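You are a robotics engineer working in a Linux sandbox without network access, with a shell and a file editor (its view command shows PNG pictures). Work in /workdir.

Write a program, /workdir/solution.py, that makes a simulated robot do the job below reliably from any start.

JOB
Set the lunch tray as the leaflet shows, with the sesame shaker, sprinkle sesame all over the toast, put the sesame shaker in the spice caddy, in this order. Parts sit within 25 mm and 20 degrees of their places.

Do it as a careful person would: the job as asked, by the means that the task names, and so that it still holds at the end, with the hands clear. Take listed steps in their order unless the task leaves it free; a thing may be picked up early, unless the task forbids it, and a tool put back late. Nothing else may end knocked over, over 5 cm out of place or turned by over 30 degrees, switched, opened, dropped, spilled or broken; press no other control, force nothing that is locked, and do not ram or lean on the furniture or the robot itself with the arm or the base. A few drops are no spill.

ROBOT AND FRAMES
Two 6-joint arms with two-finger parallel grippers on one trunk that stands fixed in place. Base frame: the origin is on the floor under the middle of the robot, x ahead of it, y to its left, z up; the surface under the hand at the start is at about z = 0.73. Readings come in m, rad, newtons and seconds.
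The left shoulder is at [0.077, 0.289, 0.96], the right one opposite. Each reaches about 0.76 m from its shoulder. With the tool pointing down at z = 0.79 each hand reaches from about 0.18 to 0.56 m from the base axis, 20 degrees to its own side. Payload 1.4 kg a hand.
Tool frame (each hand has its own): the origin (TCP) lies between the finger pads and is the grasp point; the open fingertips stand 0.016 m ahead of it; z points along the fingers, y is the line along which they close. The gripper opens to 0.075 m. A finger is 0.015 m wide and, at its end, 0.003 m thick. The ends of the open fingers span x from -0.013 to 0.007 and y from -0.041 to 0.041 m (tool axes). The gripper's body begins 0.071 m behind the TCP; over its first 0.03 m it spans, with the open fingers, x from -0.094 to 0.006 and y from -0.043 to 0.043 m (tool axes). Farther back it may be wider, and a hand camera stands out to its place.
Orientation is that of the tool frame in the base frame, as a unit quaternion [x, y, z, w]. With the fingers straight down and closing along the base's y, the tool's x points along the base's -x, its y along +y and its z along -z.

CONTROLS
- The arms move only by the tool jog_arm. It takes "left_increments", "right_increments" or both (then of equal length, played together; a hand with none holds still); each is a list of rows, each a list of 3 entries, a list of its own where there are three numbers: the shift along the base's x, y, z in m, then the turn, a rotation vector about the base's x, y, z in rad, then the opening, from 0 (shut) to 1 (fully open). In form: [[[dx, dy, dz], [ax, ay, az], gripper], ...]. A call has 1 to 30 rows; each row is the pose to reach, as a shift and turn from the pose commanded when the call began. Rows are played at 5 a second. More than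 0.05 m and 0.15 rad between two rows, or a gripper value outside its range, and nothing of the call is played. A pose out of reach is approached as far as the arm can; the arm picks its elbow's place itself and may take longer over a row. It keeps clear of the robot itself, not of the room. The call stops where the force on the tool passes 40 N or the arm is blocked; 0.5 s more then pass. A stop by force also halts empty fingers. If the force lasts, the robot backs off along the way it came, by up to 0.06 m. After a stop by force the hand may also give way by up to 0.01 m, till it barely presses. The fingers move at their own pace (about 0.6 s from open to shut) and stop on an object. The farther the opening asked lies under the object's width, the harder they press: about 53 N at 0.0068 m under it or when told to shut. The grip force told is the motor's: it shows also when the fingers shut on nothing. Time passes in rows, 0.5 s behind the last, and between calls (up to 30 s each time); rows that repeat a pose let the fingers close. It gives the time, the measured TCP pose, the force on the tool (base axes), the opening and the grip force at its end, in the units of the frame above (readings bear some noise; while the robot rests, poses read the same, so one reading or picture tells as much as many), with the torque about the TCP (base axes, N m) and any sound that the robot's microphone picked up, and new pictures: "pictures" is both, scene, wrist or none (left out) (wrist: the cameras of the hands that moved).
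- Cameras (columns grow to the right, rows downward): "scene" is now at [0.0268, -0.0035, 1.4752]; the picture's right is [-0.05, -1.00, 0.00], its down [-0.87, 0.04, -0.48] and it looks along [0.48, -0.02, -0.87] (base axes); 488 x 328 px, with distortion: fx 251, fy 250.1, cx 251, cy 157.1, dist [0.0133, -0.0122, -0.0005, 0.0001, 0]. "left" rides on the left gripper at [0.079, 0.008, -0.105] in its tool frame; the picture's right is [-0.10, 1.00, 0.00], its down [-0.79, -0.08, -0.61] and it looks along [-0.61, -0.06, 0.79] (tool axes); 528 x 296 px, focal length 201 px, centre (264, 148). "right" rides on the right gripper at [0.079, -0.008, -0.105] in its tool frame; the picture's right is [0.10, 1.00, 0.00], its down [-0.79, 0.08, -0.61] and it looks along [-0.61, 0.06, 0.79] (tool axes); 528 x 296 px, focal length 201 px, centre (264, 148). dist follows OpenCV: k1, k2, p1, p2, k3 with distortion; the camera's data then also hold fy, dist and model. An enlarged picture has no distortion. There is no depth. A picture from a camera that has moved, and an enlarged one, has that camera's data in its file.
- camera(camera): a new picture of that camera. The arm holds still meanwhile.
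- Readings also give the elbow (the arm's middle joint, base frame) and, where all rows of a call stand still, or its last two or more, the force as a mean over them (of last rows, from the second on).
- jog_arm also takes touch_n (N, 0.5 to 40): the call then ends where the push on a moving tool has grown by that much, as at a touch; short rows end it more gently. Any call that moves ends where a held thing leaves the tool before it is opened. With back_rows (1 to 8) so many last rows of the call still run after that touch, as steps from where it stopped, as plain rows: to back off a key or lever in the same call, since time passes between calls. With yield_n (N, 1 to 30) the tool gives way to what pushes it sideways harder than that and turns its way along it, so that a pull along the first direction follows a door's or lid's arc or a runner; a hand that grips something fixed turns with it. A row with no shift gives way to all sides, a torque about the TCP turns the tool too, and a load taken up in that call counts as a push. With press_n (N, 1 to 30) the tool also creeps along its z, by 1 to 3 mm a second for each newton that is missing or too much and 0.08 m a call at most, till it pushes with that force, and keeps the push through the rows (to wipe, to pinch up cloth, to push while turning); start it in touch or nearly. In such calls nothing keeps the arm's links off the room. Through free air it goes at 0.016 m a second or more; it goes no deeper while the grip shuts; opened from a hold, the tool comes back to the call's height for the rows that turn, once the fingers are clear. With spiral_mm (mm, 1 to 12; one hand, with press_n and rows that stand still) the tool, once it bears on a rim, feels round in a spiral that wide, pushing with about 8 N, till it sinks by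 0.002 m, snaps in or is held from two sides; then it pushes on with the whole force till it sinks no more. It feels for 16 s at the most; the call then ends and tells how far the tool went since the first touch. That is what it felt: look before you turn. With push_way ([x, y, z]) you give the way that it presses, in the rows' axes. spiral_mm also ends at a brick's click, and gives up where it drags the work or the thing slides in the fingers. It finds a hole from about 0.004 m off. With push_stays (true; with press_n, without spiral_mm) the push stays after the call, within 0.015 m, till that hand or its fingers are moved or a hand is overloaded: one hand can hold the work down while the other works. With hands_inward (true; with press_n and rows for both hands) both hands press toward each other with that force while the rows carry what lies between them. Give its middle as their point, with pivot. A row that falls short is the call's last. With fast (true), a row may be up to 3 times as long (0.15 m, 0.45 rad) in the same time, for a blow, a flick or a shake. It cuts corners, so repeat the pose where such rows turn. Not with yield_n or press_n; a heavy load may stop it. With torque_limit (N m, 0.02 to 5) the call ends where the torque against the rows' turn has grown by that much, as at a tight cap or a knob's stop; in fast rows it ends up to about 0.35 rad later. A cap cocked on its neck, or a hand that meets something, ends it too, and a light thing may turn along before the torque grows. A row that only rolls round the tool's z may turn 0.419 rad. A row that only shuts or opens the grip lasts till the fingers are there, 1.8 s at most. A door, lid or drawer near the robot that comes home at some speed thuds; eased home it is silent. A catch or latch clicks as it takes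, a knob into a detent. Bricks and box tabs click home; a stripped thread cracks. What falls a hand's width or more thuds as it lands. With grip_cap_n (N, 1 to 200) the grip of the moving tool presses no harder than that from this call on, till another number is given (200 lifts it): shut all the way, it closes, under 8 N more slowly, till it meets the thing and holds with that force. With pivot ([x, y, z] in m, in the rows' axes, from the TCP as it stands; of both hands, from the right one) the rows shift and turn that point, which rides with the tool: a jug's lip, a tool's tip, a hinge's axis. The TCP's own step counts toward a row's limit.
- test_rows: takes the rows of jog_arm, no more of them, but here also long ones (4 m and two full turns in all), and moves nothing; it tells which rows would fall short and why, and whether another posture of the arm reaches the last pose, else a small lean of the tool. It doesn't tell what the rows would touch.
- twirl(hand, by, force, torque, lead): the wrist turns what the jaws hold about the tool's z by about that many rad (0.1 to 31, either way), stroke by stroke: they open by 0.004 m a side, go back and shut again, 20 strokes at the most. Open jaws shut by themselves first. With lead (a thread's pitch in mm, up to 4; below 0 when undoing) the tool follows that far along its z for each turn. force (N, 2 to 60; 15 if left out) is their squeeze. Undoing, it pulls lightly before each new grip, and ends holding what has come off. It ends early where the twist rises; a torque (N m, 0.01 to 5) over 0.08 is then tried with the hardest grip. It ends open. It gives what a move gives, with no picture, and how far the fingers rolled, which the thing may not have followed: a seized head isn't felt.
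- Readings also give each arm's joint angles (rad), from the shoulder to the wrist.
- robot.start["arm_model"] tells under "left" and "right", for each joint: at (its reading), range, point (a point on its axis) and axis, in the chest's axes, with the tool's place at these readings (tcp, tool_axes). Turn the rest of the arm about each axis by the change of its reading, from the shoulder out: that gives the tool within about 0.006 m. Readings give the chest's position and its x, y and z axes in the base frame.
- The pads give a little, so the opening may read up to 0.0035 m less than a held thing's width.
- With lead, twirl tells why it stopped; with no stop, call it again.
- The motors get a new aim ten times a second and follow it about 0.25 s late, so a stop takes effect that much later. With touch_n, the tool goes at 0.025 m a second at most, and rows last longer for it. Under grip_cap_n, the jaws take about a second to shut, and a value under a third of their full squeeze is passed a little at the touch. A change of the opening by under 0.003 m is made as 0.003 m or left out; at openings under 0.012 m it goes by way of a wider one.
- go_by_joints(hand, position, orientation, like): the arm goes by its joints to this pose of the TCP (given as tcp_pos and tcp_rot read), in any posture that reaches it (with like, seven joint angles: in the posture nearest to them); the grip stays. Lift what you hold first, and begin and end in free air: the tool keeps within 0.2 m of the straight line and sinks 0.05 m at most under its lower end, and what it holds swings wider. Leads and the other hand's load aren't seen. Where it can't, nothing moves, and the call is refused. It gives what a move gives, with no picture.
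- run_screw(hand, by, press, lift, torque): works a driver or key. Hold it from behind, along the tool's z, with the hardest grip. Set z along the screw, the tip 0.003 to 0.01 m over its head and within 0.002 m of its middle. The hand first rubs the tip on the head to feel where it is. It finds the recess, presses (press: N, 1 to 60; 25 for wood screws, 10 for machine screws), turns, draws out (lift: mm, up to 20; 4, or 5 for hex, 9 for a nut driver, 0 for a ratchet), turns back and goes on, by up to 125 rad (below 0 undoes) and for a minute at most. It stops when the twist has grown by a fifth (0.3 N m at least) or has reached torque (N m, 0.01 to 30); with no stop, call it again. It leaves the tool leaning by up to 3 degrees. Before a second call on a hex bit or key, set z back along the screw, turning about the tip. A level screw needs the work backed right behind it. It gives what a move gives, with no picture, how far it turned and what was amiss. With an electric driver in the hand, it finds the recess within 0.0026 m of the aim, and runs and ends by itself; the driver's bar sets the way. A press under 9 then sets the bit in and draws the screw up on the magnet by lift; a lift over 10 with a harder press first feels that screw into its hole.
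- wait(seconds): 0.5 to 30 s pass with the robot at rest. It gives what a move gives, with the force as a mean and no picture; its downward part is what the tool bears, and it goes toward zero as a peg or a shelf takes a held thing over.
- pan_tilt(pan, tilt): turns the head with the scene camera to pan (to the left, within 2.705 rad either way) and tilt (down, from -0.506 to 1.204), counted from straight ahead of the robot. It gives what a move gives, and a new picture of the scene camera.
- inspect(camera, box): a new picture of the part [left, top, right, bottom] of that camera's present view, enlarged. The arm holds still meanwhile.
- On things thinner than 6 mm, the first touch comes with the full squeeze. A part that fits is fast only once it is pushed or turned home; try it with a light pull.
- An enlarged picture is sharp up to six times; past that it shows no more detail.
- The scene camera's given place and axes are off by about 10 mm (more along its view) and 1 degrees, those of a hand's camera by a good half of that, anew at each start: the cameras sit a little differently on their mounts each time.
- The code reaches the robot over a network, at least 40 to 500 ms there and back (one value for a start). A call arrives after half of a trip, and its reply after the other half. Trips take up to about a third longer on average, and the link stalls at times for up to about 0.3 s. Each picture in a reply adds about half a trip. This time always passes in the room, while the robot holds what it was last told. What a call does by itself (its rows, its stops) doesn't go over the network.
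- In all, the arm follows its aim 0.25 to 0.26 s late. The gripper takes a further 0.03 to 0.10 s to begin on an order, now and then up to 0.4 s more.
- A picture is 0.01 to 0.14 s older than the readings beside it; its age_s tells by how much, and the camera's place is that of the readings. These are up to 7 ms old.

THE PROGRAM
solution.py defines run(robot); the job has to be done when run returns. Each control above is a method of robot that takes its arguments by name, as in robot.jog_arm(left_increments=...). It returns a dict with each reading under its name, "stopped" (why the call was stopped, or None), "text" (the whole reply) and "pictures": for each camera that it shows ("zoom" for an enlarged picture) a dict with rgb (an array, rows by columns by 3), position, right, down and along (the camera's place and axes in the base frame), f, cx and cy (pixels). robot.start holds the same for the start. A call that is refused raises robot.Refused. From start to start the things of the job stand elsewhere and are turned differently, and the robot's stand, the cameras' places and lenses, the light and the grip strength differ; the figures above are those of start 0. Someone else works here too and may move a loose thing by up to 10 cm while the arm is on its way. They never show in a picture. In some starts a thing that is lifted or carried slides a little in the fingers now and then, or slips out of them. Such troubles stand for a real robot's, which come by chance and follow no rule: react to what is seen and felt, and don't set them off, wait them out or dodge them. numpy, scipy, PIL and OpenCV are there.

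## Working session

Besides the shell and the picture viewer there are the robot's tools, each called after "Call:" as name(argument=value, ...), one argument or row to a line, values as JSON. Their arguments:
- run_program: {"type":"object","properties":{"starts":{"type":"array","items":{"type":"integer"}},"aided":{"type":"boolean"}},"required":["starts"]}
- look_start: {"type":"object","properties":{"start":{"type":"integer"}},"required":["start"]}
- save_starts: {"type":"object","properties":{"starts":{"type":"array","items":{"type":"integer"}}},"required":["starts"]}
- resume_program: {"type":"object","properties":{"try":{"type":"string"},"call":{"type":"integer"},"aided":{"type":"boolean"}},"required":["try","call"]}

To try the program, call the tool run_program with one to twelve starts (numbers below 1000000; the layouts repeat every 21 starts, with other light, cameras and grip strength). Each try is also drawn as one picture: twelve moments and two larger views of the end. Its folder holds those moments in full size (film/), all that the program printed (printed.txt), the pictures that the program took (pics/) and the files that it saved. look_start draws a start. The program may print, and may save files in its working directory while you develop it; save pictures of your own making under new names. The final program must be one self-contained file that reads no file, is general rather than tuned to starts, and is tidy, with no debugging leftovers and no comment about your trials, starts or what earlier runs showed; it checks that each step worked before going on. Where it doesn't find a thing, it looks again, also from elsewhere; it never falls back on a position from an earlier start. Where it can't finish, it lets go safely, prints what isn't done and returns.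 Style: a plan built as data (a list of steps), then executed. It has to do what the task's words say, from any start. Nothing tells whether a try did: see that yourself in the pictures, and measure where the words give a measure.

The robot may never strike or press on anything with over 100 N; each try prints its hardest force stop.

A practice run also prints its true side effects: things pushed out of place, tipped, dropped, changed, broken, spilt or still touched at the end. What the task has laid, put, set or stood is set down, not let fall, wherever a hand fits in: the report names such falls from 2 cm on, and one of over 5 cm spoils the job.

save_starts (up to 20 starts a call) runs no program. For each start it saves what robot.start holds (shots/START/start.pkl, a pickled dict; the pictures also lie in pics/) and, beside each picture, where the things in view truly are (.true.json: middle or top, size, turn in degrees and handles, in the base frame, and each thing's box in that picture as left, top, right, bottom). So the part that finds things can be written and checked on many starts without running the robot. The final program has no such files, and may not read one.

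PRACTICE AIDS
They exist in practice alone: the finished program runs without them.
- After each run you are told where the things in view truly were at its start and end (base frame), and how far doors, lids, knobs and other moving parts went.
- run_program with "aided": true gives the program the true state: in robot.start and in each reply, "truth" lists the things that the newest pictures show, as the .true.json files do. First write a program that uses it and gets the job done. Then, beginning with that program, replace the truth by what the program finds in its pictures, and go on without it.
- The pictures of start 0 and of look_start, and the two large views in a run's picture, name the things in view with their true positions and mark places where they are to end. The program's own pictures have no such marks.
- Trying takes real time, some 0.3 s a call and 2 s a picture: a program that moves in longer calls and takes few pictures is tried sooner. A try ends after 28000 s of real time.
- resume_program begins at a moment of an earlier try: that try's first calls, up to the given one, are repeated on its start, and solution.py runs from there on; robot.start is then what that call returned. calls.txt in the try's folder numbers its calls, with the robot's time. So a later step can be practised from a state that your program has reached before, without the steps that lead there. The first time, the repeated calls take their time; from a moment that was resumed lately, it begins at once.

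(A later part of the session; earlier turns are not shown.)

```bash
cd /workdir; cat src/h_job.py
```

```text
# ---------------------------------------------------------------- handling things

def grasp(world, name, choice):
    """Comes down on a thing, looking on the way, and grips it."""
    arm, opening = choice.arm, HOLDS[name].opening

    def tool():
        return world.poses[name] @ choice.cock @ choice.grip

    def over():
        return standoff(name, world.poses[name], tool())

    stops = route(arm, arm.joints(over())[0], world.poses, opening)
    arm.opening = opening
    arm.follow(joint_line(*stops[:-1]))
    world.look(arm, name)
    arm.reach(over(), 0.03, 0.003)
    world.look(arm, name)
    arm.reach(over(), within=0.002)
    world.taken.add(name)
    arm.reach(tool())
    close_on(arm, name)


def take(world, name, choice):
    """Grips a thing, lifts it clear and brings it upright."""
    grasp(world, name, choice)
    arm, start, others = choice.arm, world.poses[name] @ choice.cock, without(world.poses, name)
    arm.held, arm.grip = name, inverse(start) @ arm.tool
    rise = thing_rise(name, start[None], others)[0]
    hover(world, arm, lambda: shifted(start, max(rise, 0.012) * UP))
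    if tilt_of(start) > ASKEW:
        level = righted(arm, name, arm.grip, world.poses[name], others)
        if level:
            arm.follow(level[1], 0.02)
            hover(world, arm, lambda: level[0])


def close_on(arm, name):
    """Grips a thing. The fingers land up to a millimetre off their aim, so a frail one is felt for, ever narrower."""
    hold = HOLDS[name]
    for opening in hold.width + np.linspace(0.0006, -0.0004, 40) if hold.frail else [0.0]:
        if hold.frail:
            arm.fingers(opening + 0.0035)
        arm.fingers(opening, hold.force)
        if arm.feels(name, 0.6) and not (hold.frail and arm.width > hold.width - 0.00025):
            return
        if arm.width < hold.width - 0.0009 and arm.squeeze < 0.2:
            break
    arm.fingers(hold.opening)
    raise Trouble(f"the fingers didn't close on the {name}")


def hover(world, arm, goal, anchor=None):
    """Brings the held thing to a pose nearby, and corrects that till the camera sees it there and level."""
    points = thing_points(arm.held)
    for _ in range(4):
        arm.reach(goal() @ arm.grip, 0.008, 0.002)
        world.look(arm, anchor)
        if abs(apply(world.poses[arm.held], points) - apply(goal(), points)).max() < 0.004:
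            return


def carry(world, arm, goal, tries=None):
    """Brings the held thing over a goal; returns the turn about its axis that suits there, or None if none does."""
    name, start = arm.held, upright(arm.tool @ inverse(arm.grip))
    others, spins = without(world.poses, name), spins_of(name)
    costs = grip_costs(arm, name, goal, release_pose(name, goal, spins @ arm.grip), release_width(name), others, 0.0)
    costs += [0.15 * abs(wrap(yaw_of(goal @ spin) - yaw_of(start))) for spin in spins]
    for k in np.argsort(costs)[:np.isfinite(costs).sum()][:tries]:
        if travel(world, arm, goal @ spins[k]):
            return spins[k]
    return None


def travel(world, arm, goal):
    """Carries the held thing upright to just over a pose, if there is a way."""
    start = upright(arm.tool @ inverse(arm.grip))
    start[2, 3] = min(start[2, 3] - 0.012, TABLE + 0.03)
    way = carry_route(arm, arm.held, arm.grip, start, goal, without(world.poses, arm.held))
    if way:
        arm.follow(joint_line(arm.q, way[1][0]), 0.01)
        arm.follow(way[1], HOLDS[arm.held].speed)
        world.put(arm.held, arm.tool @ inverse(arm.grip))
    return bool(way)


def set_down(world, arm, goal, anchor=None):
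    """Lowers the held thing from over its goal, looking on the way, and lets it go."""
    name = arm.held
    world.look(arm, anchor)
    height = world.poses[name][2, 3] - goal()[2, 3]
    for stop in (height, 0.02) if height > 0.04 else (height,):
        hover(world, arm, lambda: shifted(goal(), max(stop, 0.012) * UP), anchor)
    tool = release_pose(name, goal(), arm.grip)
    arm.reach(shifted(tool, 0.004 * UP), 0.008)
    arm.follow(joint_line(arm.q, arm.joints(shifted(tool, -0.0015 * UP))[0]), 0.004)
    let_go(world, arm, name, goal())


def let_go(world, arm, name, pose):
    arm.held = None
    arm.fingers(max(arm.width + 0.011, release_width(name)))
    world.put(name, pose)
    arm.follow(joint_line(arm.q, arm.joints(standoff(name, pose, arm.tool))[0]), 0.012)


def hold_aside(world, arm):
    """Brings the held thing over a free spot on the arm's own side; returns its pose there, or None if it can't."""
    spots = free_spots(arm.held, world.poses, world.top)
    spots = spots[np.argsort(np.linalg.norm(spots[:, :2] - [0.3, 0.45 * SIDE[arm.hand]], axis=1))]
    for spot, turned in product(spread_out(spots, 40), (0.0, -0.6, 0.6)):
        pose = frame(spot, about(2, yaw_of(arm.tool @ inverse(arm.grip)) + turned))
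        spin = carry(world, arm, pose, tries=4)
        if spin is not None:
            return pose @ spin
    return None


def set_aside(world, arm):
    """Sets the held thing down on a free spot; by touch if it hangs loosely or there is no way to such a spot."""
    pose = hold_aside(world, arm)
    if pose is not None and arm.feels(arm.held):
        set_down(world, arm, lambda: pose)
    else:
        lower_by_touch(world, arm)


def lower_by_touch(world, arm):
    """Lowers the held thing as it hangs till it bears on something, and lets it go; it has to be found anew."""
    name, others = arm.held, without(world.poses, arm.held)
    depth = 0.05 * (not arm.feels(name)) - thing_rise(name, (arm.tool @ inverse(arm.grip))[None], others, 0.0)[0]
    q = arm.joints(shifted(arm.tool, -np.outer(np.linspace(0, max(depth, 0), 25), UP)))[0]
    arm.play([arm.q, *q[np.logical_and.accumulate(hand_clearance(arm, q, arm.width, others) > 0.002)]], touch_n=10)
    let_go(world, arm, name, arm.tool @ inverse(arm.grip))
    world.forget(name)


def fetch(world, name, goal, further=None):
    """The arm that holds a thing with a grip that suits its goal."""
    for _ in range(6):
        for arm in world.arms:
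            if arm.held == name:
                return arm
        world.require(name)
        choice = choose_grip(world.arms, name, world.poses[name], goal(), world.poses, further)
        if choice is None:
            make_way(world, name, goal(), further)
        else:
            take(world, name, choice)
    raise Trouble(f"no grip for the {name}")


def make_way(world, name, goal, further):
    """Moves a thing to where a grip suits its goal, or else moves what leaves no room for the hand."""
    relay = choose_relay(world.arms, name, goal, world.poses, world.top, further) if name != "straw" else None
    if relay is not None:
        arm = fetch(world, name, lambda: relay)
        spin = carry(world, arm, relay)
        if spin is None:
            raise Trouble(f"no way to carry the {name}")
        set_down(world, arm, lambda: relay @ spin)
    else:
        other = in_the_way(world.arms, name, goal, world.poses)
        if other is None:
            raise Trouble(f"no grip for the {name}")
        set_aside(world, fetch(world, other, lambda: None))
    world.survey()


def stand_up(world, name):
    """Takes a thing that lies, with the hand slanted over its top end, and turns it upright; returns the arm."""
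    lying = FALLS[name].lying

    def slant(arm, grip):
        grip = inverse(lying) @ grip
        if name == "straw":
            return sight_cost(arm, grip)
        return 0.0 if apply(grip, BODY_CORNERS)[:, 2].min() > 0.006 and (grip @ arm.mount)[2, 3] > 0.036 else np.inf

    arm = fetch(world, fallen(name), lambda: None, slant)
    grip = max(inverse(lying) @ spins_of(fallen(name)) @ arm.grip, key=tilt_of)
    level = righted(arm, name, grip, arm.tool @ inverse(grip), without(world.poses, fallen(name)))
    if level is None:
        raise Trouble(f"no way to turn the {name} upright")
    world.forget(fallen(name))
    arm.held, arm.grip = name, grip
    arm.follow(level[1], 0.02)
    hover(world, arm, lambda: level[0])
    world.missing.discard(name)
    return arm


def bring(world, step, further=None):
    """Holds a step's thing over its place; returns the arm and that place's pose as a function."""
    def goal():
        return world.poses[step.anchor] @ frame(step.place)

    for _ in range(2):
        arm = fetch(world, step.thing, goal, further)
        spin = carry(world, arm, goal())
        if spin is not None:
            return arm, lambda: goal() @ spin
        if step.thing != "straw":
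            set_aside(world, arm)
            world.survey()
    raise Trouble(f"no way to carry the {step.thing}")


def set_thing(world, step):
    arm, goal = bring(world, step)
    set_down(world, arm, goal, step.anchor)


def stands(world, step):
    """Whether the latest pictures show a thing at its place."""
    if {step.thing, step.anchor} - (set(world.poses) - world.missing - set(world.held())):
        return False
    off = inverse(world.poses[step.anchor] @ frame(step.place)) @ world.poses[step.thing]
    period = SHAPES[step.thing].period
    return np.linalg.norm(off[:2, 3]) < 0.017 and (not period or abs(wrap(yaw_of(off), period)) < np.radians(13))


# ---------------------------------------------------------------- room at the tray's near edge

NEAREST_PLACE = 0.225


def lack_of_room(world, step):
    """How much farther from the robot a place on the tray has to lie for a hand to fit in there."""
    return NEAREST_PLACE - apply(inverse(world.poses["robot"]) @ world.poses["tray"], step.place)[0]


def has_room(world, step):
    return "tray" in world.poses and lack_of_room(world, step) < 0.02


def slide_tray(world, step):
    """Pinches the tray's rim and drags it a little away from the robot."""
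    tray, shift = world.poses["tray"], np.array([min(lack_of_room(world, step), 0.04), 0.0, 0.0])
    grips, costs = grips_for("tray")
    choices = [Choice(cost, arm, spin @ grip, frame()) for arm, spin in product(world.arms, spins_of("tray"))
               for grip, cost in zip(grips, costs + grip_costs(
                   arm, "tray", tray, tray @ spin @ grips, HOLDS["tray"].opening, without(world.poses, "tray")))]
    choice = min(choices, key=itemgetter(0))
    if not np.isfinite(choice.cost):
        raise Trouble("no grip for the tray")
    grasp(world, "tray", choice)
    try:
        choice.arm.reach(shifted(choice.arm.tool, shift), 0.005, 0.006)
    finally:
        let_go(world, choice.arm, "tray", shifted(world.poses["tray"], shift))


# ---------------------------------------------------------------- the straw

PECK_DEPTH, PECK_GAIN, PECK_RISE, TEST_DEPTH = 0.004, 0.0006, 0.012, 0.012


def straw_end(world, arm):
    """Where an enlarged picture shows the straw to end on the milk's top, from the hole: toward the camera, across.

    Also returns those two directions, and the line of sight scaled to sink by 1.
    """
    view = world.hand_view(arm, arm.box_round(apply(world.poses["milk"], [0, 0, MILK_TOP]), 130))
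    spreads = {"milk": looseness(0.003, 0.003, 0.003, 0.02)}
    poses, seen, _ = fit(view, {"milk": world.poses["milk"]}, spreads, reaches=(24, 16, 10, 6, 4, 3))
    hole = apply(poses["milk"], [0, 0, MILK_TOP])
    sight = hole - view.pose[:3, 3]
    toward = unit(-sight * [1, 1, 0])
    axes = np.array([toward, np.cross(UP, toward)])
    straw = cv2.morphologyEx(np.uint8(view.layer("rosy") > 0.5), cv2.MORPH_OPEN, np.ones((5, 5)))
    points = (view.on_level(np.argwhere(straw)[:, ::-1], hole[2]) - hole) @ axes.T
    points = points[np.linalg.norm(points, axis=1) < 0.024]
    if seen["milk"][0] < 0.3 or not len(points):
        raise Trouble("the straw and its hole aren't both seen")
    farthest = points[:, 0].max()
    return np.array([farthest, points[points[:, 0] > farthest - 0.004, 1].mean()]), axes, sight / -sight[2]


def enter_hole(world, arm):
    """Pecks at the milk's top, aiming anew from where the tip came down, till the straw is in the hole.

    A tip that only seems to be in slides up in the fingers when it is pushed, and then leaves the hole with the
    hand's first step back. Returns how far the straw has slid in such tests.
    """
    tip = (arm.tool @ inverse(arm.grip))[:3, 3]
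    end, axes, sight = straw_end(world, arm)
    shift = ([STRAW_RADIUS, 0] - end) @ axes + sight * (tip[2] - world.poses["milk"][2, 3] - MILK_TOP) - PECK_DEPTH * UP
    slid = 0.0
    while slid < 0.045:
        arm.creep(tip, (shift[2] + PECK_RISE) * UP, shift + PECK_RISE * UP, shift)
        end, axes, _ = straw_end(world, arm)
        shift, slid = 0.7 * ([STRAW_RADIUS, 0] - end) @ axes - PECK_GAIN * UP, slid + PECK_GAIN
        if np.all(abs(end - [0.0031, 0]) < [0.001, 0.0013]):
            back = 0.008 * UP + 0.005 * np.sign(end[1]) * axes[1]
            arm.creep(tip, -TEST_DEPTH * UP)
            arm.creep(tip, back[2] * UP, back)
            if np.all(abs(straw_end(world, arm)[0] - [0.0025, 0]) < 0.0022):
                return slid
            shift, slid = shift - back, slid + TEST_DEPTH
    raise Trouble("the straw doesn't find the hole")


def stick_in(world, step):
    """Brings the straw over its hole and into it, and slides it to the bottom."""
    arm, goal = bring(world, step, sight_cost)
    if world.look(arm, step.anchor)["straw"][0] < 0.3 and arm.squeeze < 0.4:
        arm.held = None
        raise Slip("straw")
    hover(world, arm, lambda: shifted(goal(), (MILK_TOP - SEAT + 0.012) * UP), step.anchor)
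    slid = enter_hole(world, arm)
    tool = goal() @ arm.grip
    room = apply(tool, finger_points(arm.width))[:, 2].min() - (world.poses["milk"][2, 3] + MILK_TOP + 0.008)
    arm.follow(joint_line(arm.q, arm.joints(shifted(tool, -min(slid, room) * UP))[0]), 0.006)
    let_go(world, arm, "straw", goal())


# ---------------------------------------------------------------- the sesame

ENOUGH_SEEDS, MOST_DOSES = 16, 14
PINCH = 24  # what a shake is to add to the counts
TIP_PER_SEED = np.radians(1 / 35)  # the emptier the shaker is, the farther it has to be tipped


def sits_firmly(world, arm, grip, anchor=None):
    """Whether a new look shows the shaker in the fingers as it sat before."""
    share, _ = world.look(arm, anchor)["shaker"]
    moved = np.linalg.norm(gap(grip, arm.grip) * [1, 1, 1, 0.04, 0.04, 0.0])
    return share > 0.2 and moved < 0.005 and arm.feels("shaker", give=0.004)


def dose(world, arm, way, spots, tips):
    """Tips the shaker over the toast, shakes it once over each spot at that spot's tip, and sets it upright again."""
    grip = arm.grip
    shakers = tipped(world.poses["toast"], TOAST_SPOTS[[spots[0], *spots]], [DRY_TIP, *tips], *way)
    shakers = cleared(arm, grip, shakers, world.poses)
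    level = righted(arm, "shaker", grip, shakers[0], without(world.poses, "shaker"), upright(world.poses["shaker"]),
                    HOLDS["shaker"].slide)
    if not (level and travel(world, arm, shifted(level[0], -0.012 * UP))):
        raise Trouble("no way to carry the shaker to the toast")
    if not sits_firmly(world, arm, grip, "plate"):
        return
    world.doses += 1
    righting = level[1]
    try:
        arm.follow(joint_line(arm.q, *righting[::-1]), 0.03)
        for shaker in shakers[1:]:
            forth, back = arm.joints(np.array([shaker @ SHAKE, shaker]) @ arm.grip)[0]
            arm.follow(joint_line(arm.q, back), 0.015)
            arm.play([forth, back], fast=True)
    finally:
        if arm.held:
            arm.follow(joint_line(arm.q, *righting[np.argmin(abs(righting - arm.q).sum(1)):]), 0.03)
    world.look(arm)


def count_seeds(world, arm):
    """Holds the shaker out of the way and counts the seeds round each of the toast's spots."""
    if hold_aside(world, arm) is None:
        raise Trouble("the shaker can't be held clear of the toast")
    return world.seed_counts()


def sprinkle(world, step):
    """Doses the toast's barest spots till none is bare, or till the shaker has slid and needs a new grip."""
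    def stowed():
        return world.poses["shaker"] if "caddy" in world.missing else world.poses["caddy"] @ frame(CADDY_FLOOR * UP)

    if world.doses >= MOST_DOSES:
        raise Trouble("the shaker gives too little sesame")
    arm = fetch(world, "shaker", stowed, lambda arm, grip: choose_pour(arm, grip, world.poses)[0])
    grip, counts, tip = arm.grip, count_seeds(world, arm), FIRST_TIP
    while counts.min() < ENOUGH_SEEDS and world.doses < MOST_DOSES and sits_firmly(world, arm, grip):
        spots = np.argsort(np.maximum(counts, 2), kind="stable")[:min(np.sum(counts < ENOUGH_SEEDS), 6)]
        tips = tip + (max(counts.sum(), 0) + PINCH * np.arange(len(spots))) * TIP_PER_SEED
        way, most = farthest_pour(arm, world.poses, tips[-1])
        if most < tips[0] - np.radians(2):
            break
        dose(world, arm, way, spots, np.minimum(tips, most))
        before, counts = counts, count_seeds(world, arm)
        tip += np.radians(np.interp(np.sum(counts - before) / len(spots), [0, PINCH, 3 * PINCH], [4, 0, -4]))
    world.sprinkled = counts.min() >= ENOUGH_SEEDS * 0.6
    if not world.sprinkled:
        set_aside(world, arm)


def is_sprinkled(world, step):
    return world.sprinkled


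# ---------------------------------------------------------------- the job

class Step(NamedTuple):
    """What is done with a thing, how the result is checked, and its place in the frame of an anchor."""
    act: Callable
    is_done: Callable
    thing: str
    anchor: str
    place: tuple = (0.0, 0.0, 0.0)


# The tray's x points to the leaflet's right, its y to the leaflet's top.
LEAFLET = [
    Step(set_thing, stands, "plate", "tray", (-0.072, -0.031, TRAY_FLOOR)),
    Step(set_thing, stands, "bowl", "tray", (0.106, -0.025, TRAY_FLOOR)),
    Step(set_thing, stands, "salad", "tray", (0.025, 0.082, TRAY_FLOOR)),
    Step(set_thing, stands, "milk", "tray", (0.135, 0.089, TRAY_FLOOR)),
    Step(stick_in, stands, "straw", "milk", (0.0, 0.0, SEAT)),
    Step(set_thing, stands, "mandarin", "tray", (-0.134, 0.097, TRAY_FLOOR)),
    Step(set_thing, stands, "jelly", "tray", (-0.062, 0.099, TRAY_FLOOR)),
    Step(slide_tray, has_room, "tray", "robot", (0.086, -0.107, TRAY_FLOOR)),
    Step(set_thing, stands, "spoon", "tray", (0.086, -0.107, TRAY_FLOOR)),
]
# The leaflet is gone through twice: what had no room in its turn may have some once the rest is laid.
PLAN = 2 * LEAFLET + [
    Step(sprinkle, is_sprinkled, "shaker", "toast"),
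    Step(set_thing, stands, "shaker", "caddy", (0.0, 0.0, CADDY_FLOOR)),
]
TRIES = 8
REGRIP_AT = (5, 2)  # with so many tries left, a thing that is still in the hand is taken anew


def work(world, step):
    """Does a step, after putting down what it doesn't need and setting its thing up if that has toppled."""
    for arm in world.arms:
        if arm.held not in (None, step.thing):
            set_aside(world, arm)
            world.survey()
    if fallen(step.thing) in world.poses:
        arm = stand_up(world, step.thing)
        if step.thing != "straw":
            set_aside(world, arm)
            world.survey()
    world.require(step.anchor)
    if not world.held():
        world.require(step.thing)
    if not step.is_done(world, step):
        step.act(world, step)


def recover(world, arm, regrip):
    """Clears the view after a failed try; what the hand holds is kept, unless a new grip is called for."""
    if regrip or not arm.feels(arm.held) or hold_aside(world, arm) is None:
        set_aside(world, arm)


def attempt(action, world, *arguments):
    """Runs an action and tells whether it went through."""
    try:
        action(world, *arguments)
    except Exception as trouble:
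        print(f"{type(trouble).__name__}: {trouble}")
        if isinstance(trouble, Slip):
            world.forget(*trouble.args)
        return False
    return True


def run(robot):
    """Does the first step whose result isn't seen, and looks again, till all are done or out of tries."""
    world, tries = World(robot), [TRIES] * len(PLAN)
    while True:
        attempt(World.survey, world)
        left = [k for k, step in enumerate(PLAN) if not step.is_done(world, step)]
        k = next((k for k in left if tries[k]), None)
        if k is None:
            break
        tries[k] -= 1
        if not attempt(work, world, PLAN[k]):
            for arm in world.arms:
                if arm.held:
                    attempt(recover, world, arm, tries[k] in REGRIP_AT)
            if not world.held():
                world.missing.add(PLAN[k].thing)
    for arm in world.arms:
        if not arm.held or attempt(set_aside, world, arm):
            attempt(World.park, world, arm)
    for step in dict.fromkeys(PLAN[k] for k in left):
        print(f"Not done: {step.act.__name__} {step.thing}, {step.anchor}")
```

```bash
cd /workdir; cat src/d_arm.py src/e_motion.py
```

```text
# ---------------------------------------------------------------- the robot's build

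OPENING = 0.075
WRIST_TO_TCP = np.array([0.044, 0.0, 0.1665])
UPPER_ARM, FOREARM, FOREARM_BEND, WRIST_LINK = 0.264, 0.25224, 0.2402, 0.074
JOINT_LOW = np.array([-2.583, -1.536, 0.035, -1.536, 0.035, -2.059])
JOINT_HIGH = np.array([3.019, 2.059, 3.054, 1.536, 3.107, 2.059])
FINGERTIP = np.array([0.005, 0.0017, 0.016])
# A finger's sections: z, x from, x to, thickness.
FINGER = np.array([[0.016, -0.008, 0.006, 0.003], [-0.004, -0.020, 0.007, 0.007], [-0.056, -0.094, 0.009, 0.026],
                   [-0.075, -0.094, 0.009, 0.029]])


def shoulder(hand):
    return np.array([0.06, 0.3 * SIDE[hand], 0.96])


def chain(hand, joints):
    """The tool's pose, and a point on each joint's axis with that axis, for any array of joint angles."""
    s, q = SIDE[hand], np.moveaxis(np.asarray(joints, float), -1, 0)
    links = (([0, 0, 0], 2, -s, q[0]), ([0.02, 0, 0], 1, 1, q[1]), ([0, 0, UPPER_ARM], 1, 1, q[2]),
             ([-0.06, 0, 0.245], 1, 1, q[3]), ([0, 0, WRIST_LINK], 0, -s, q[4] - np.pi / 2), ([0, 0, 0], 2, -s, q[5]))
    pose, points, axes = frame(shoulder(hand)), [], []
    for offset, axis, sign, angle in links:
        pose = pose @ frame(offset, about(axis, sign * angle))
        points.append(pose[..., :3, 3])
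        axes.append(sign * pose[..., :3, axis])
    return pose @ frame(WRIST_TO_TCP), np.stack(points, -2), np.stack(axes, -2)


def joints_for(hand, tool):
    """Joint angles for tool poses, and the room (rad) that is left to the nearest limit; below 0 is out of reach."""
    s, rotation = SIDE[hand], tool[..., :3, :3]
    wrist = tool[..., :3, 3] - rotation @ WRIST_TO_TCP - shoulder(hand)
    azimuth = np.arctan2(wrist[..., 1], wrist[..., 0])
    local = about(2, -azimuth) @ rotation
    pitch = np.arctan2(local[..., 0, 2], local[..., 2, 2]) % (2 * np.pi)
    out = np.hypot(wrist[..., 0], wrist[..., 1]) - 0.02 - WRIST_LINK * np.sin(pitch)
    up = wrist[..., 2] - WRIST_LINK * np.cos(pitch)
    stretch = (out ** 2 + up ** 2 - UPPER_ARM ** 2 - FOREARM ** 2) / (2 * UPPER_ARM * FOREARM)
    bend = np.arccos(np.clip(stretch, -1, 1))
    lift = np.arctan2(out, up) - np.arctan2(FOREARM * np.sin(bend), UPPER_ARM + FOREARM * np.cos(bend))
    joints = np.stack([-s * azimuth, lift, bend + FOREARM_BEND, pitch - lift - bend - FOREARM_BEND,
                       np.pi / 2 + s * np.arcsin(np.clip(local[..., 1, 2], -1, 1)),
                       -s * np.arctan2(local[..., 1, 0], local[..., 1, 1])], -1)
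    room = np.minimum(joints - JOINT_LOW, JOINT_HIGH - joints).min(-1)
    return joints, np.minimum(room, 1.5 * (0.97 - stretch))


def finger_corners(width, side):
    return np.array([[x, side * (width / 2 + y), z] for z, x0, x1, thick in FINGER for x in (x0, x1) for y in (0, thick)])


BODY_CORNERS = grid([-0.094, 0.009], [-0.045, 0.045], [-0.071, -0.105])


def fingertips_in(view):
    """The pixels of the two open fingers' tips; None unless both stand out against the tray or the wood."""
    tray = view.layer("yellow") > 0.5
    if tray.mean() < 0.1:
        return None
    red, _, blue = np.moveaxis(cv2.GaussianBlur(view.rgb, (0, 0), 0.8), -1, 0)
    warmth = (red - blue) / np.median((red - blue)[tray])
    dark = np.uint8((warmth < 0.33) & (red < 0.7 * np.median(red[tray])))
    dark, tips = cv2.morphologyEx(dark, cv2.MORPH_OPEN, np.ones((2, 2))), []
    for half in np.array_split(np.arange(view.size[0]), 2):
        _, parts, stats, _ = cv2.connectedComponentsWithStats(dark[:, half])
        v, u = np.nonzero(parts == np.argmax(np.r_[0, stats[1:, cv2.CC_STAT_AREA]]))
        top = v <= v.min() + 2
        tips.append([half[u[top]].mean(), v.min() + 2.5 - top.sum() / (v == v.min() + 2).sum()])
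    halo = np.array(tips)[:, None] - circle(8.0, 0.0, 24)[:13, :2]
    return np.array(tips) if np.mean(sample(warmth, halo) > 0.45, 1).min() > 0.8 else None


def fit_mount(view, tool, width):
    """The camera's true pose on the hand, from where it sees the fingertips; None if they aren't seen."""
    pixels = fingertips_in(view)
    if pixels is None:
        return None
    given = inverse(tool) @ view.given
    tips = np.array([(FINGERTIP + [0, width / 2, 0]) * [1, side, 1] for side in (-1, 1)])
    spread = np.array([0.008, 0.008, 0.008, 0.01, 0.01, 0.01])

    def misfit(twist):
        view.pose = nudged(given, twist)
        return np.r_[(view.project(tips) - pixels).ravel() / 0.7, twist / spread]

    result = least_squares(misfit, np.zeros(6), x_scale=spread)
    return nudged(given, result.x) if result.cost < 12 else None


# ---------------------------------------------------------------- one arm

BACKLASH = np.array([0.0007, 0.0035, 0.002, 0.012, 0.009, 0.010])
FLEX = np.array([0.0, 0.0, 0.0, 0.14, 0.21, 0.0])
# What may be wrong with the readings: the arm's stand, the tool, each joint's zero, each joint's passing play.
ERROR_SPREAD = np.array([0.015, 0.015, 0.012, 0.012, 0.012, 0.02] + [0.002] * 3 + [0.007] * 3
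                        + [0.002, 0.002, 0.004, 0.04, 0.025, 0.035] + [0.002, 0.002, 0.001, 0.004, 0.004, 0.006])
STAND, TOOL, ZERO, PLAY = (slice(k, k + 6) for k in range(0, 24, 6))
SPARE = 0.05


def joint_line(*stops):
    """Closely spaced joint angles from stop to stop."""
    parts = [np.linspace(a, b, int(abs(b - a).max() / 0.04) + 2) for a, b in zip(stops, stops[1:])]
    return np.vstack(parts)


class Arm:
    """Moves one arm in the frame of the scene camera, and learns from the hand's camera where it truly is."""

    def __init__(self, robot, hand):
        self.robot, self.hand = robot, hand
        self.errors, self.covariance = np.zeros(24), np.diag(ERROR_SPREAD ** 2)
        self.slack, self.opening = np.zeros(6), OPENING
        self.gains, self.calibrated = np.ones(3), False
        self.held = self.grip = None
        self.q = np.zeros(6)
        self.read(robot.start)
        self.lens = View(robot.start["pictures"][hand])
        self.mount = inverse(chain(hand, self.q)[0]) @ self.lens.given

    def read(self, reply):
        q = np.delete(reply[self.hand + "_joint angles"], 2)
        keep = np.ones(24)
        keep[PLAY] = np.exp(-np.linalg.norm(q - self.q) / 1.0)
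        self.errors = self.errors * keep
        self.covariance = self.covariance * np.outer(keep, keep) + np.diag((1 - keep ** 2) * ERROR_SPREAD ** 2)
        self.q, self.width, self.squeeze = q, reply[self.hand + "_width"], reply[self.hand + "_grip_force"]
        return reply

    def feels(self, name, least=0.0, give=0.007):
        """Whether the fingers press on something as wide as the named thing, or narrower by give."""
        width = HOLDS[name].width
        return self.squeeze >= least and max(width - give, 0.4 * width) < self.width < width + 0.006

    def model(self, q, errors):
        """The true stand, joint offsets and tool offset under these errors."""
        tool, points, axes = chain(self.hand, q)
        lever = (points[..., 4, :] + tool[..., :3, 3])[..., None, :] / 2 - points
        offsets = errors[ZERO] + errors[PLAY] + FLEX * np.sum(np.cross(lever, -UP) * axes, -1)
        base = frame(shoulder(self.hand))
        return nudged(base, errors[STAND]) @ inverse(base), offsets, nudged(frame(), errors[TOOL])

    def tool_at(self, q, errors=None):
        stand, offsets, tip = self.model(q, self.errors if errors is None else errors)
        return stand @ chain(self.hand, q + offsets)[0] @ tip

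    @property
    def tool(self):
        return self.tool_at(self.q)

    def joints(self, tools):
        """The joint readings that bring the tool to these true poses, and the room left to the limits."""
        stand, _, tip = self.model(self.q, self.errors)
        q, room = joints_for(self.hand, inverse(stand) @ tools @ inverse(tip))
        q = q - self.model(q, self.errors)[1]
        return q, np.minimum(room, np.minimum(q - JOINT_LOW, JOINT_HIGH - q).min(-1))

    def links(self, q):
        """The true tool poses, and the points and axes of the joints."""
        stand, offsets, tip = self.model(q, self.errors)
        tools, points, axes = chain(self.hand, q + offsets)
        return stand @ tools @ tip, apply(stand, points), axes

    def camera(self):
        """Where the hand's camera should be, that pose's covariance, and how it changes with the errors."""
        pose = self.tool @ self.mount
        slopes = np.array([gap(pose, self.tool_at(self.q, self.errors + 1e-4 * e) @ self.mount) / 1e-4
                           for e in np.eye(24)]).T
        return pose, slopes @ self.covariance @ slopes.T, slopes

    def learn(self, found, information):
        """Takes in the camera's pose that a picture gave, fitted with camera() as its prior."""
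        expected, spread, slopes = self.camera()
        gain = self.covariance @ slopes.T @ np.linalg.inv(spread)
        left = np.linalg.inv(np.linalg.inv(spread) + information)
        self.errors = self.errors + gain @ gap(expected, found)
        self.covariance = self.covariance - gain @ (spread - left) @ gain.T

    def play(self, joints, rests=2, **options):
        """One call through these joint angles, with the joints' backlash taken up."""
        start, last, rows = chain(self.hand, self.q + BACKLASH * self.slack)[0], self.q, []
        for q in joints:
            self.slack, last = np.clip(self.slack + (q - last) / 0.003, -1, 1), q
            step = gap(start, chain(self.hand, q + BACKLASH * self.slack)[0])
            rows.append([step[:3].tolist(), step[3:].tolist(), self.opening / OPENING])
        firm = self.held and self.feels(self.held)
        try:
            reply = self.read(self.robot.jog_arm(**{self.hand + "_increments": rows + rows[-1:] * rests}, **options))
        except self.robot.Refused as refusal:
            raise Trouble(f"a move was refused: {refusal}")
        if self.held and ("left the tool" in reply["text"] or not self.feels(self.held, give=OPENING)):
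            name, self.held = self.held, None
            raise Slip(name)
        if firm and not self.feels(self.held):
            self.grip = shifted(self.grip, HOLDS[self.held].slide * UP)
            raise Trouble(f"the {self.held} has slid till it hangs loosely")
        if "out of reach" in reply["text"] or reply["stopped"] and not options.keys() & {"grip_cap_n", "touch_n"}:
            raise Trouble(f"the {self.hand} arm was stopped: {reply['stopped'] or 'out of reach'}")
        return reply

    def follow(self, path, speed=0.04):
        """Along closely spaced joint angles, setting off and stopping gently; speed is in metres per row."""
        path = np.vstack([self.q, np.clip(path, JOINT_LOW + 0.02, JOINT_HIGH - 0.02)])
        tools = chain(self.hand, path)[0]
        steps = np.maximum(np.linalg.norm(np.diff(tools[:, :3, 3], axis=0), axis=1),
                           0.35 * np.linalg.norm(rotvec(tools[1:, :3, :3] @ inverse(tools[:-1])[:, :3, :3]), axis=1))
        along = np.r_[0, np.cumsum(steps + 1e-9)]
        calls = int(along[-1] / (17 * speed)) + 1
        share = np.linspace(0, 1, int(1.5 * along[-1] / calls / speed) + 3)[1:]
        for k in range(calls):
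            stations = (k + share ** 2 * (3 - 2 * share)) * along[-1] / calls
            self.play(np.transpose([np.interp(stations, along, q) for q in path.T]), rests=2 * (k == calls - 1))

    def reach(self, tool, speed=0.015, within=0.0015):
        """Straight to a true pose nearby, going after what is left of the way."""
        q, room = self.joints(tool)
        if room < 0:
            raise Trouble("a pose is out of reach")
        for _ in range(3):
            self.follow(joint_line(self.q, q), speed)
            if np.linalg.norm(gap(self.tool, tool) * [1, 1, 1, 0.08, 0.08, 0.04]) < within:
                break

    def creep(self, point, *shifts):
        """Takes a point that rides on the hand through small shifts. The wrist, which has much play, stays as it is."""
        _, points, axes = self.links(self.q)
        steps = np.array(shifts) @ np.linalg.inv(np.cross(axes[:3], point - points[:3]))
        self.follow(self.q + np.pad(steps, ((0, 0), (0, 3))), 0.004)

    def fingers(self, opening, force=200):
        self.opening = float(np.clip(opening, 0, OPENING))
        self.play([self.q], rests=1 if opening else 7, grip_cap_n=force)

    def box_round(self, point, width):
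        """The part of the hand's picture, that many pixels wide, that shows a point."""
        self.lens.pose = self.tool @ self.mount
        half = self.lens.size * width / self.lens.size[0] / 2
        middle = np.clip(self.lens.project(point), half, self.lens.size - half)
        return np.r_[middle - half, middle + half].astype(int).tolist()

    def view(self, box=None):
        """What the hand's camera sees, all of it or enlarged, with the hand itself blocked out."""
        reply = self.robot.inspect(camera=self.hand, box=box) if box else self.robot.camera(camera=self.hand)
        view = View(reply["pictures"]["zoom" if box else self.hand], self.gains, self.mount)
        margin = int(view.f / 70) + 1
        for side, k in product((-1, 1), range(len(FINGER) - 1)):
            view.block(finger_corners(self.width, side)[4 * k:4 * k + 8], margin)
        view.block(BODY_CORNERS, margin)
        view.pose = self.tool @ self.mount
        return view
```

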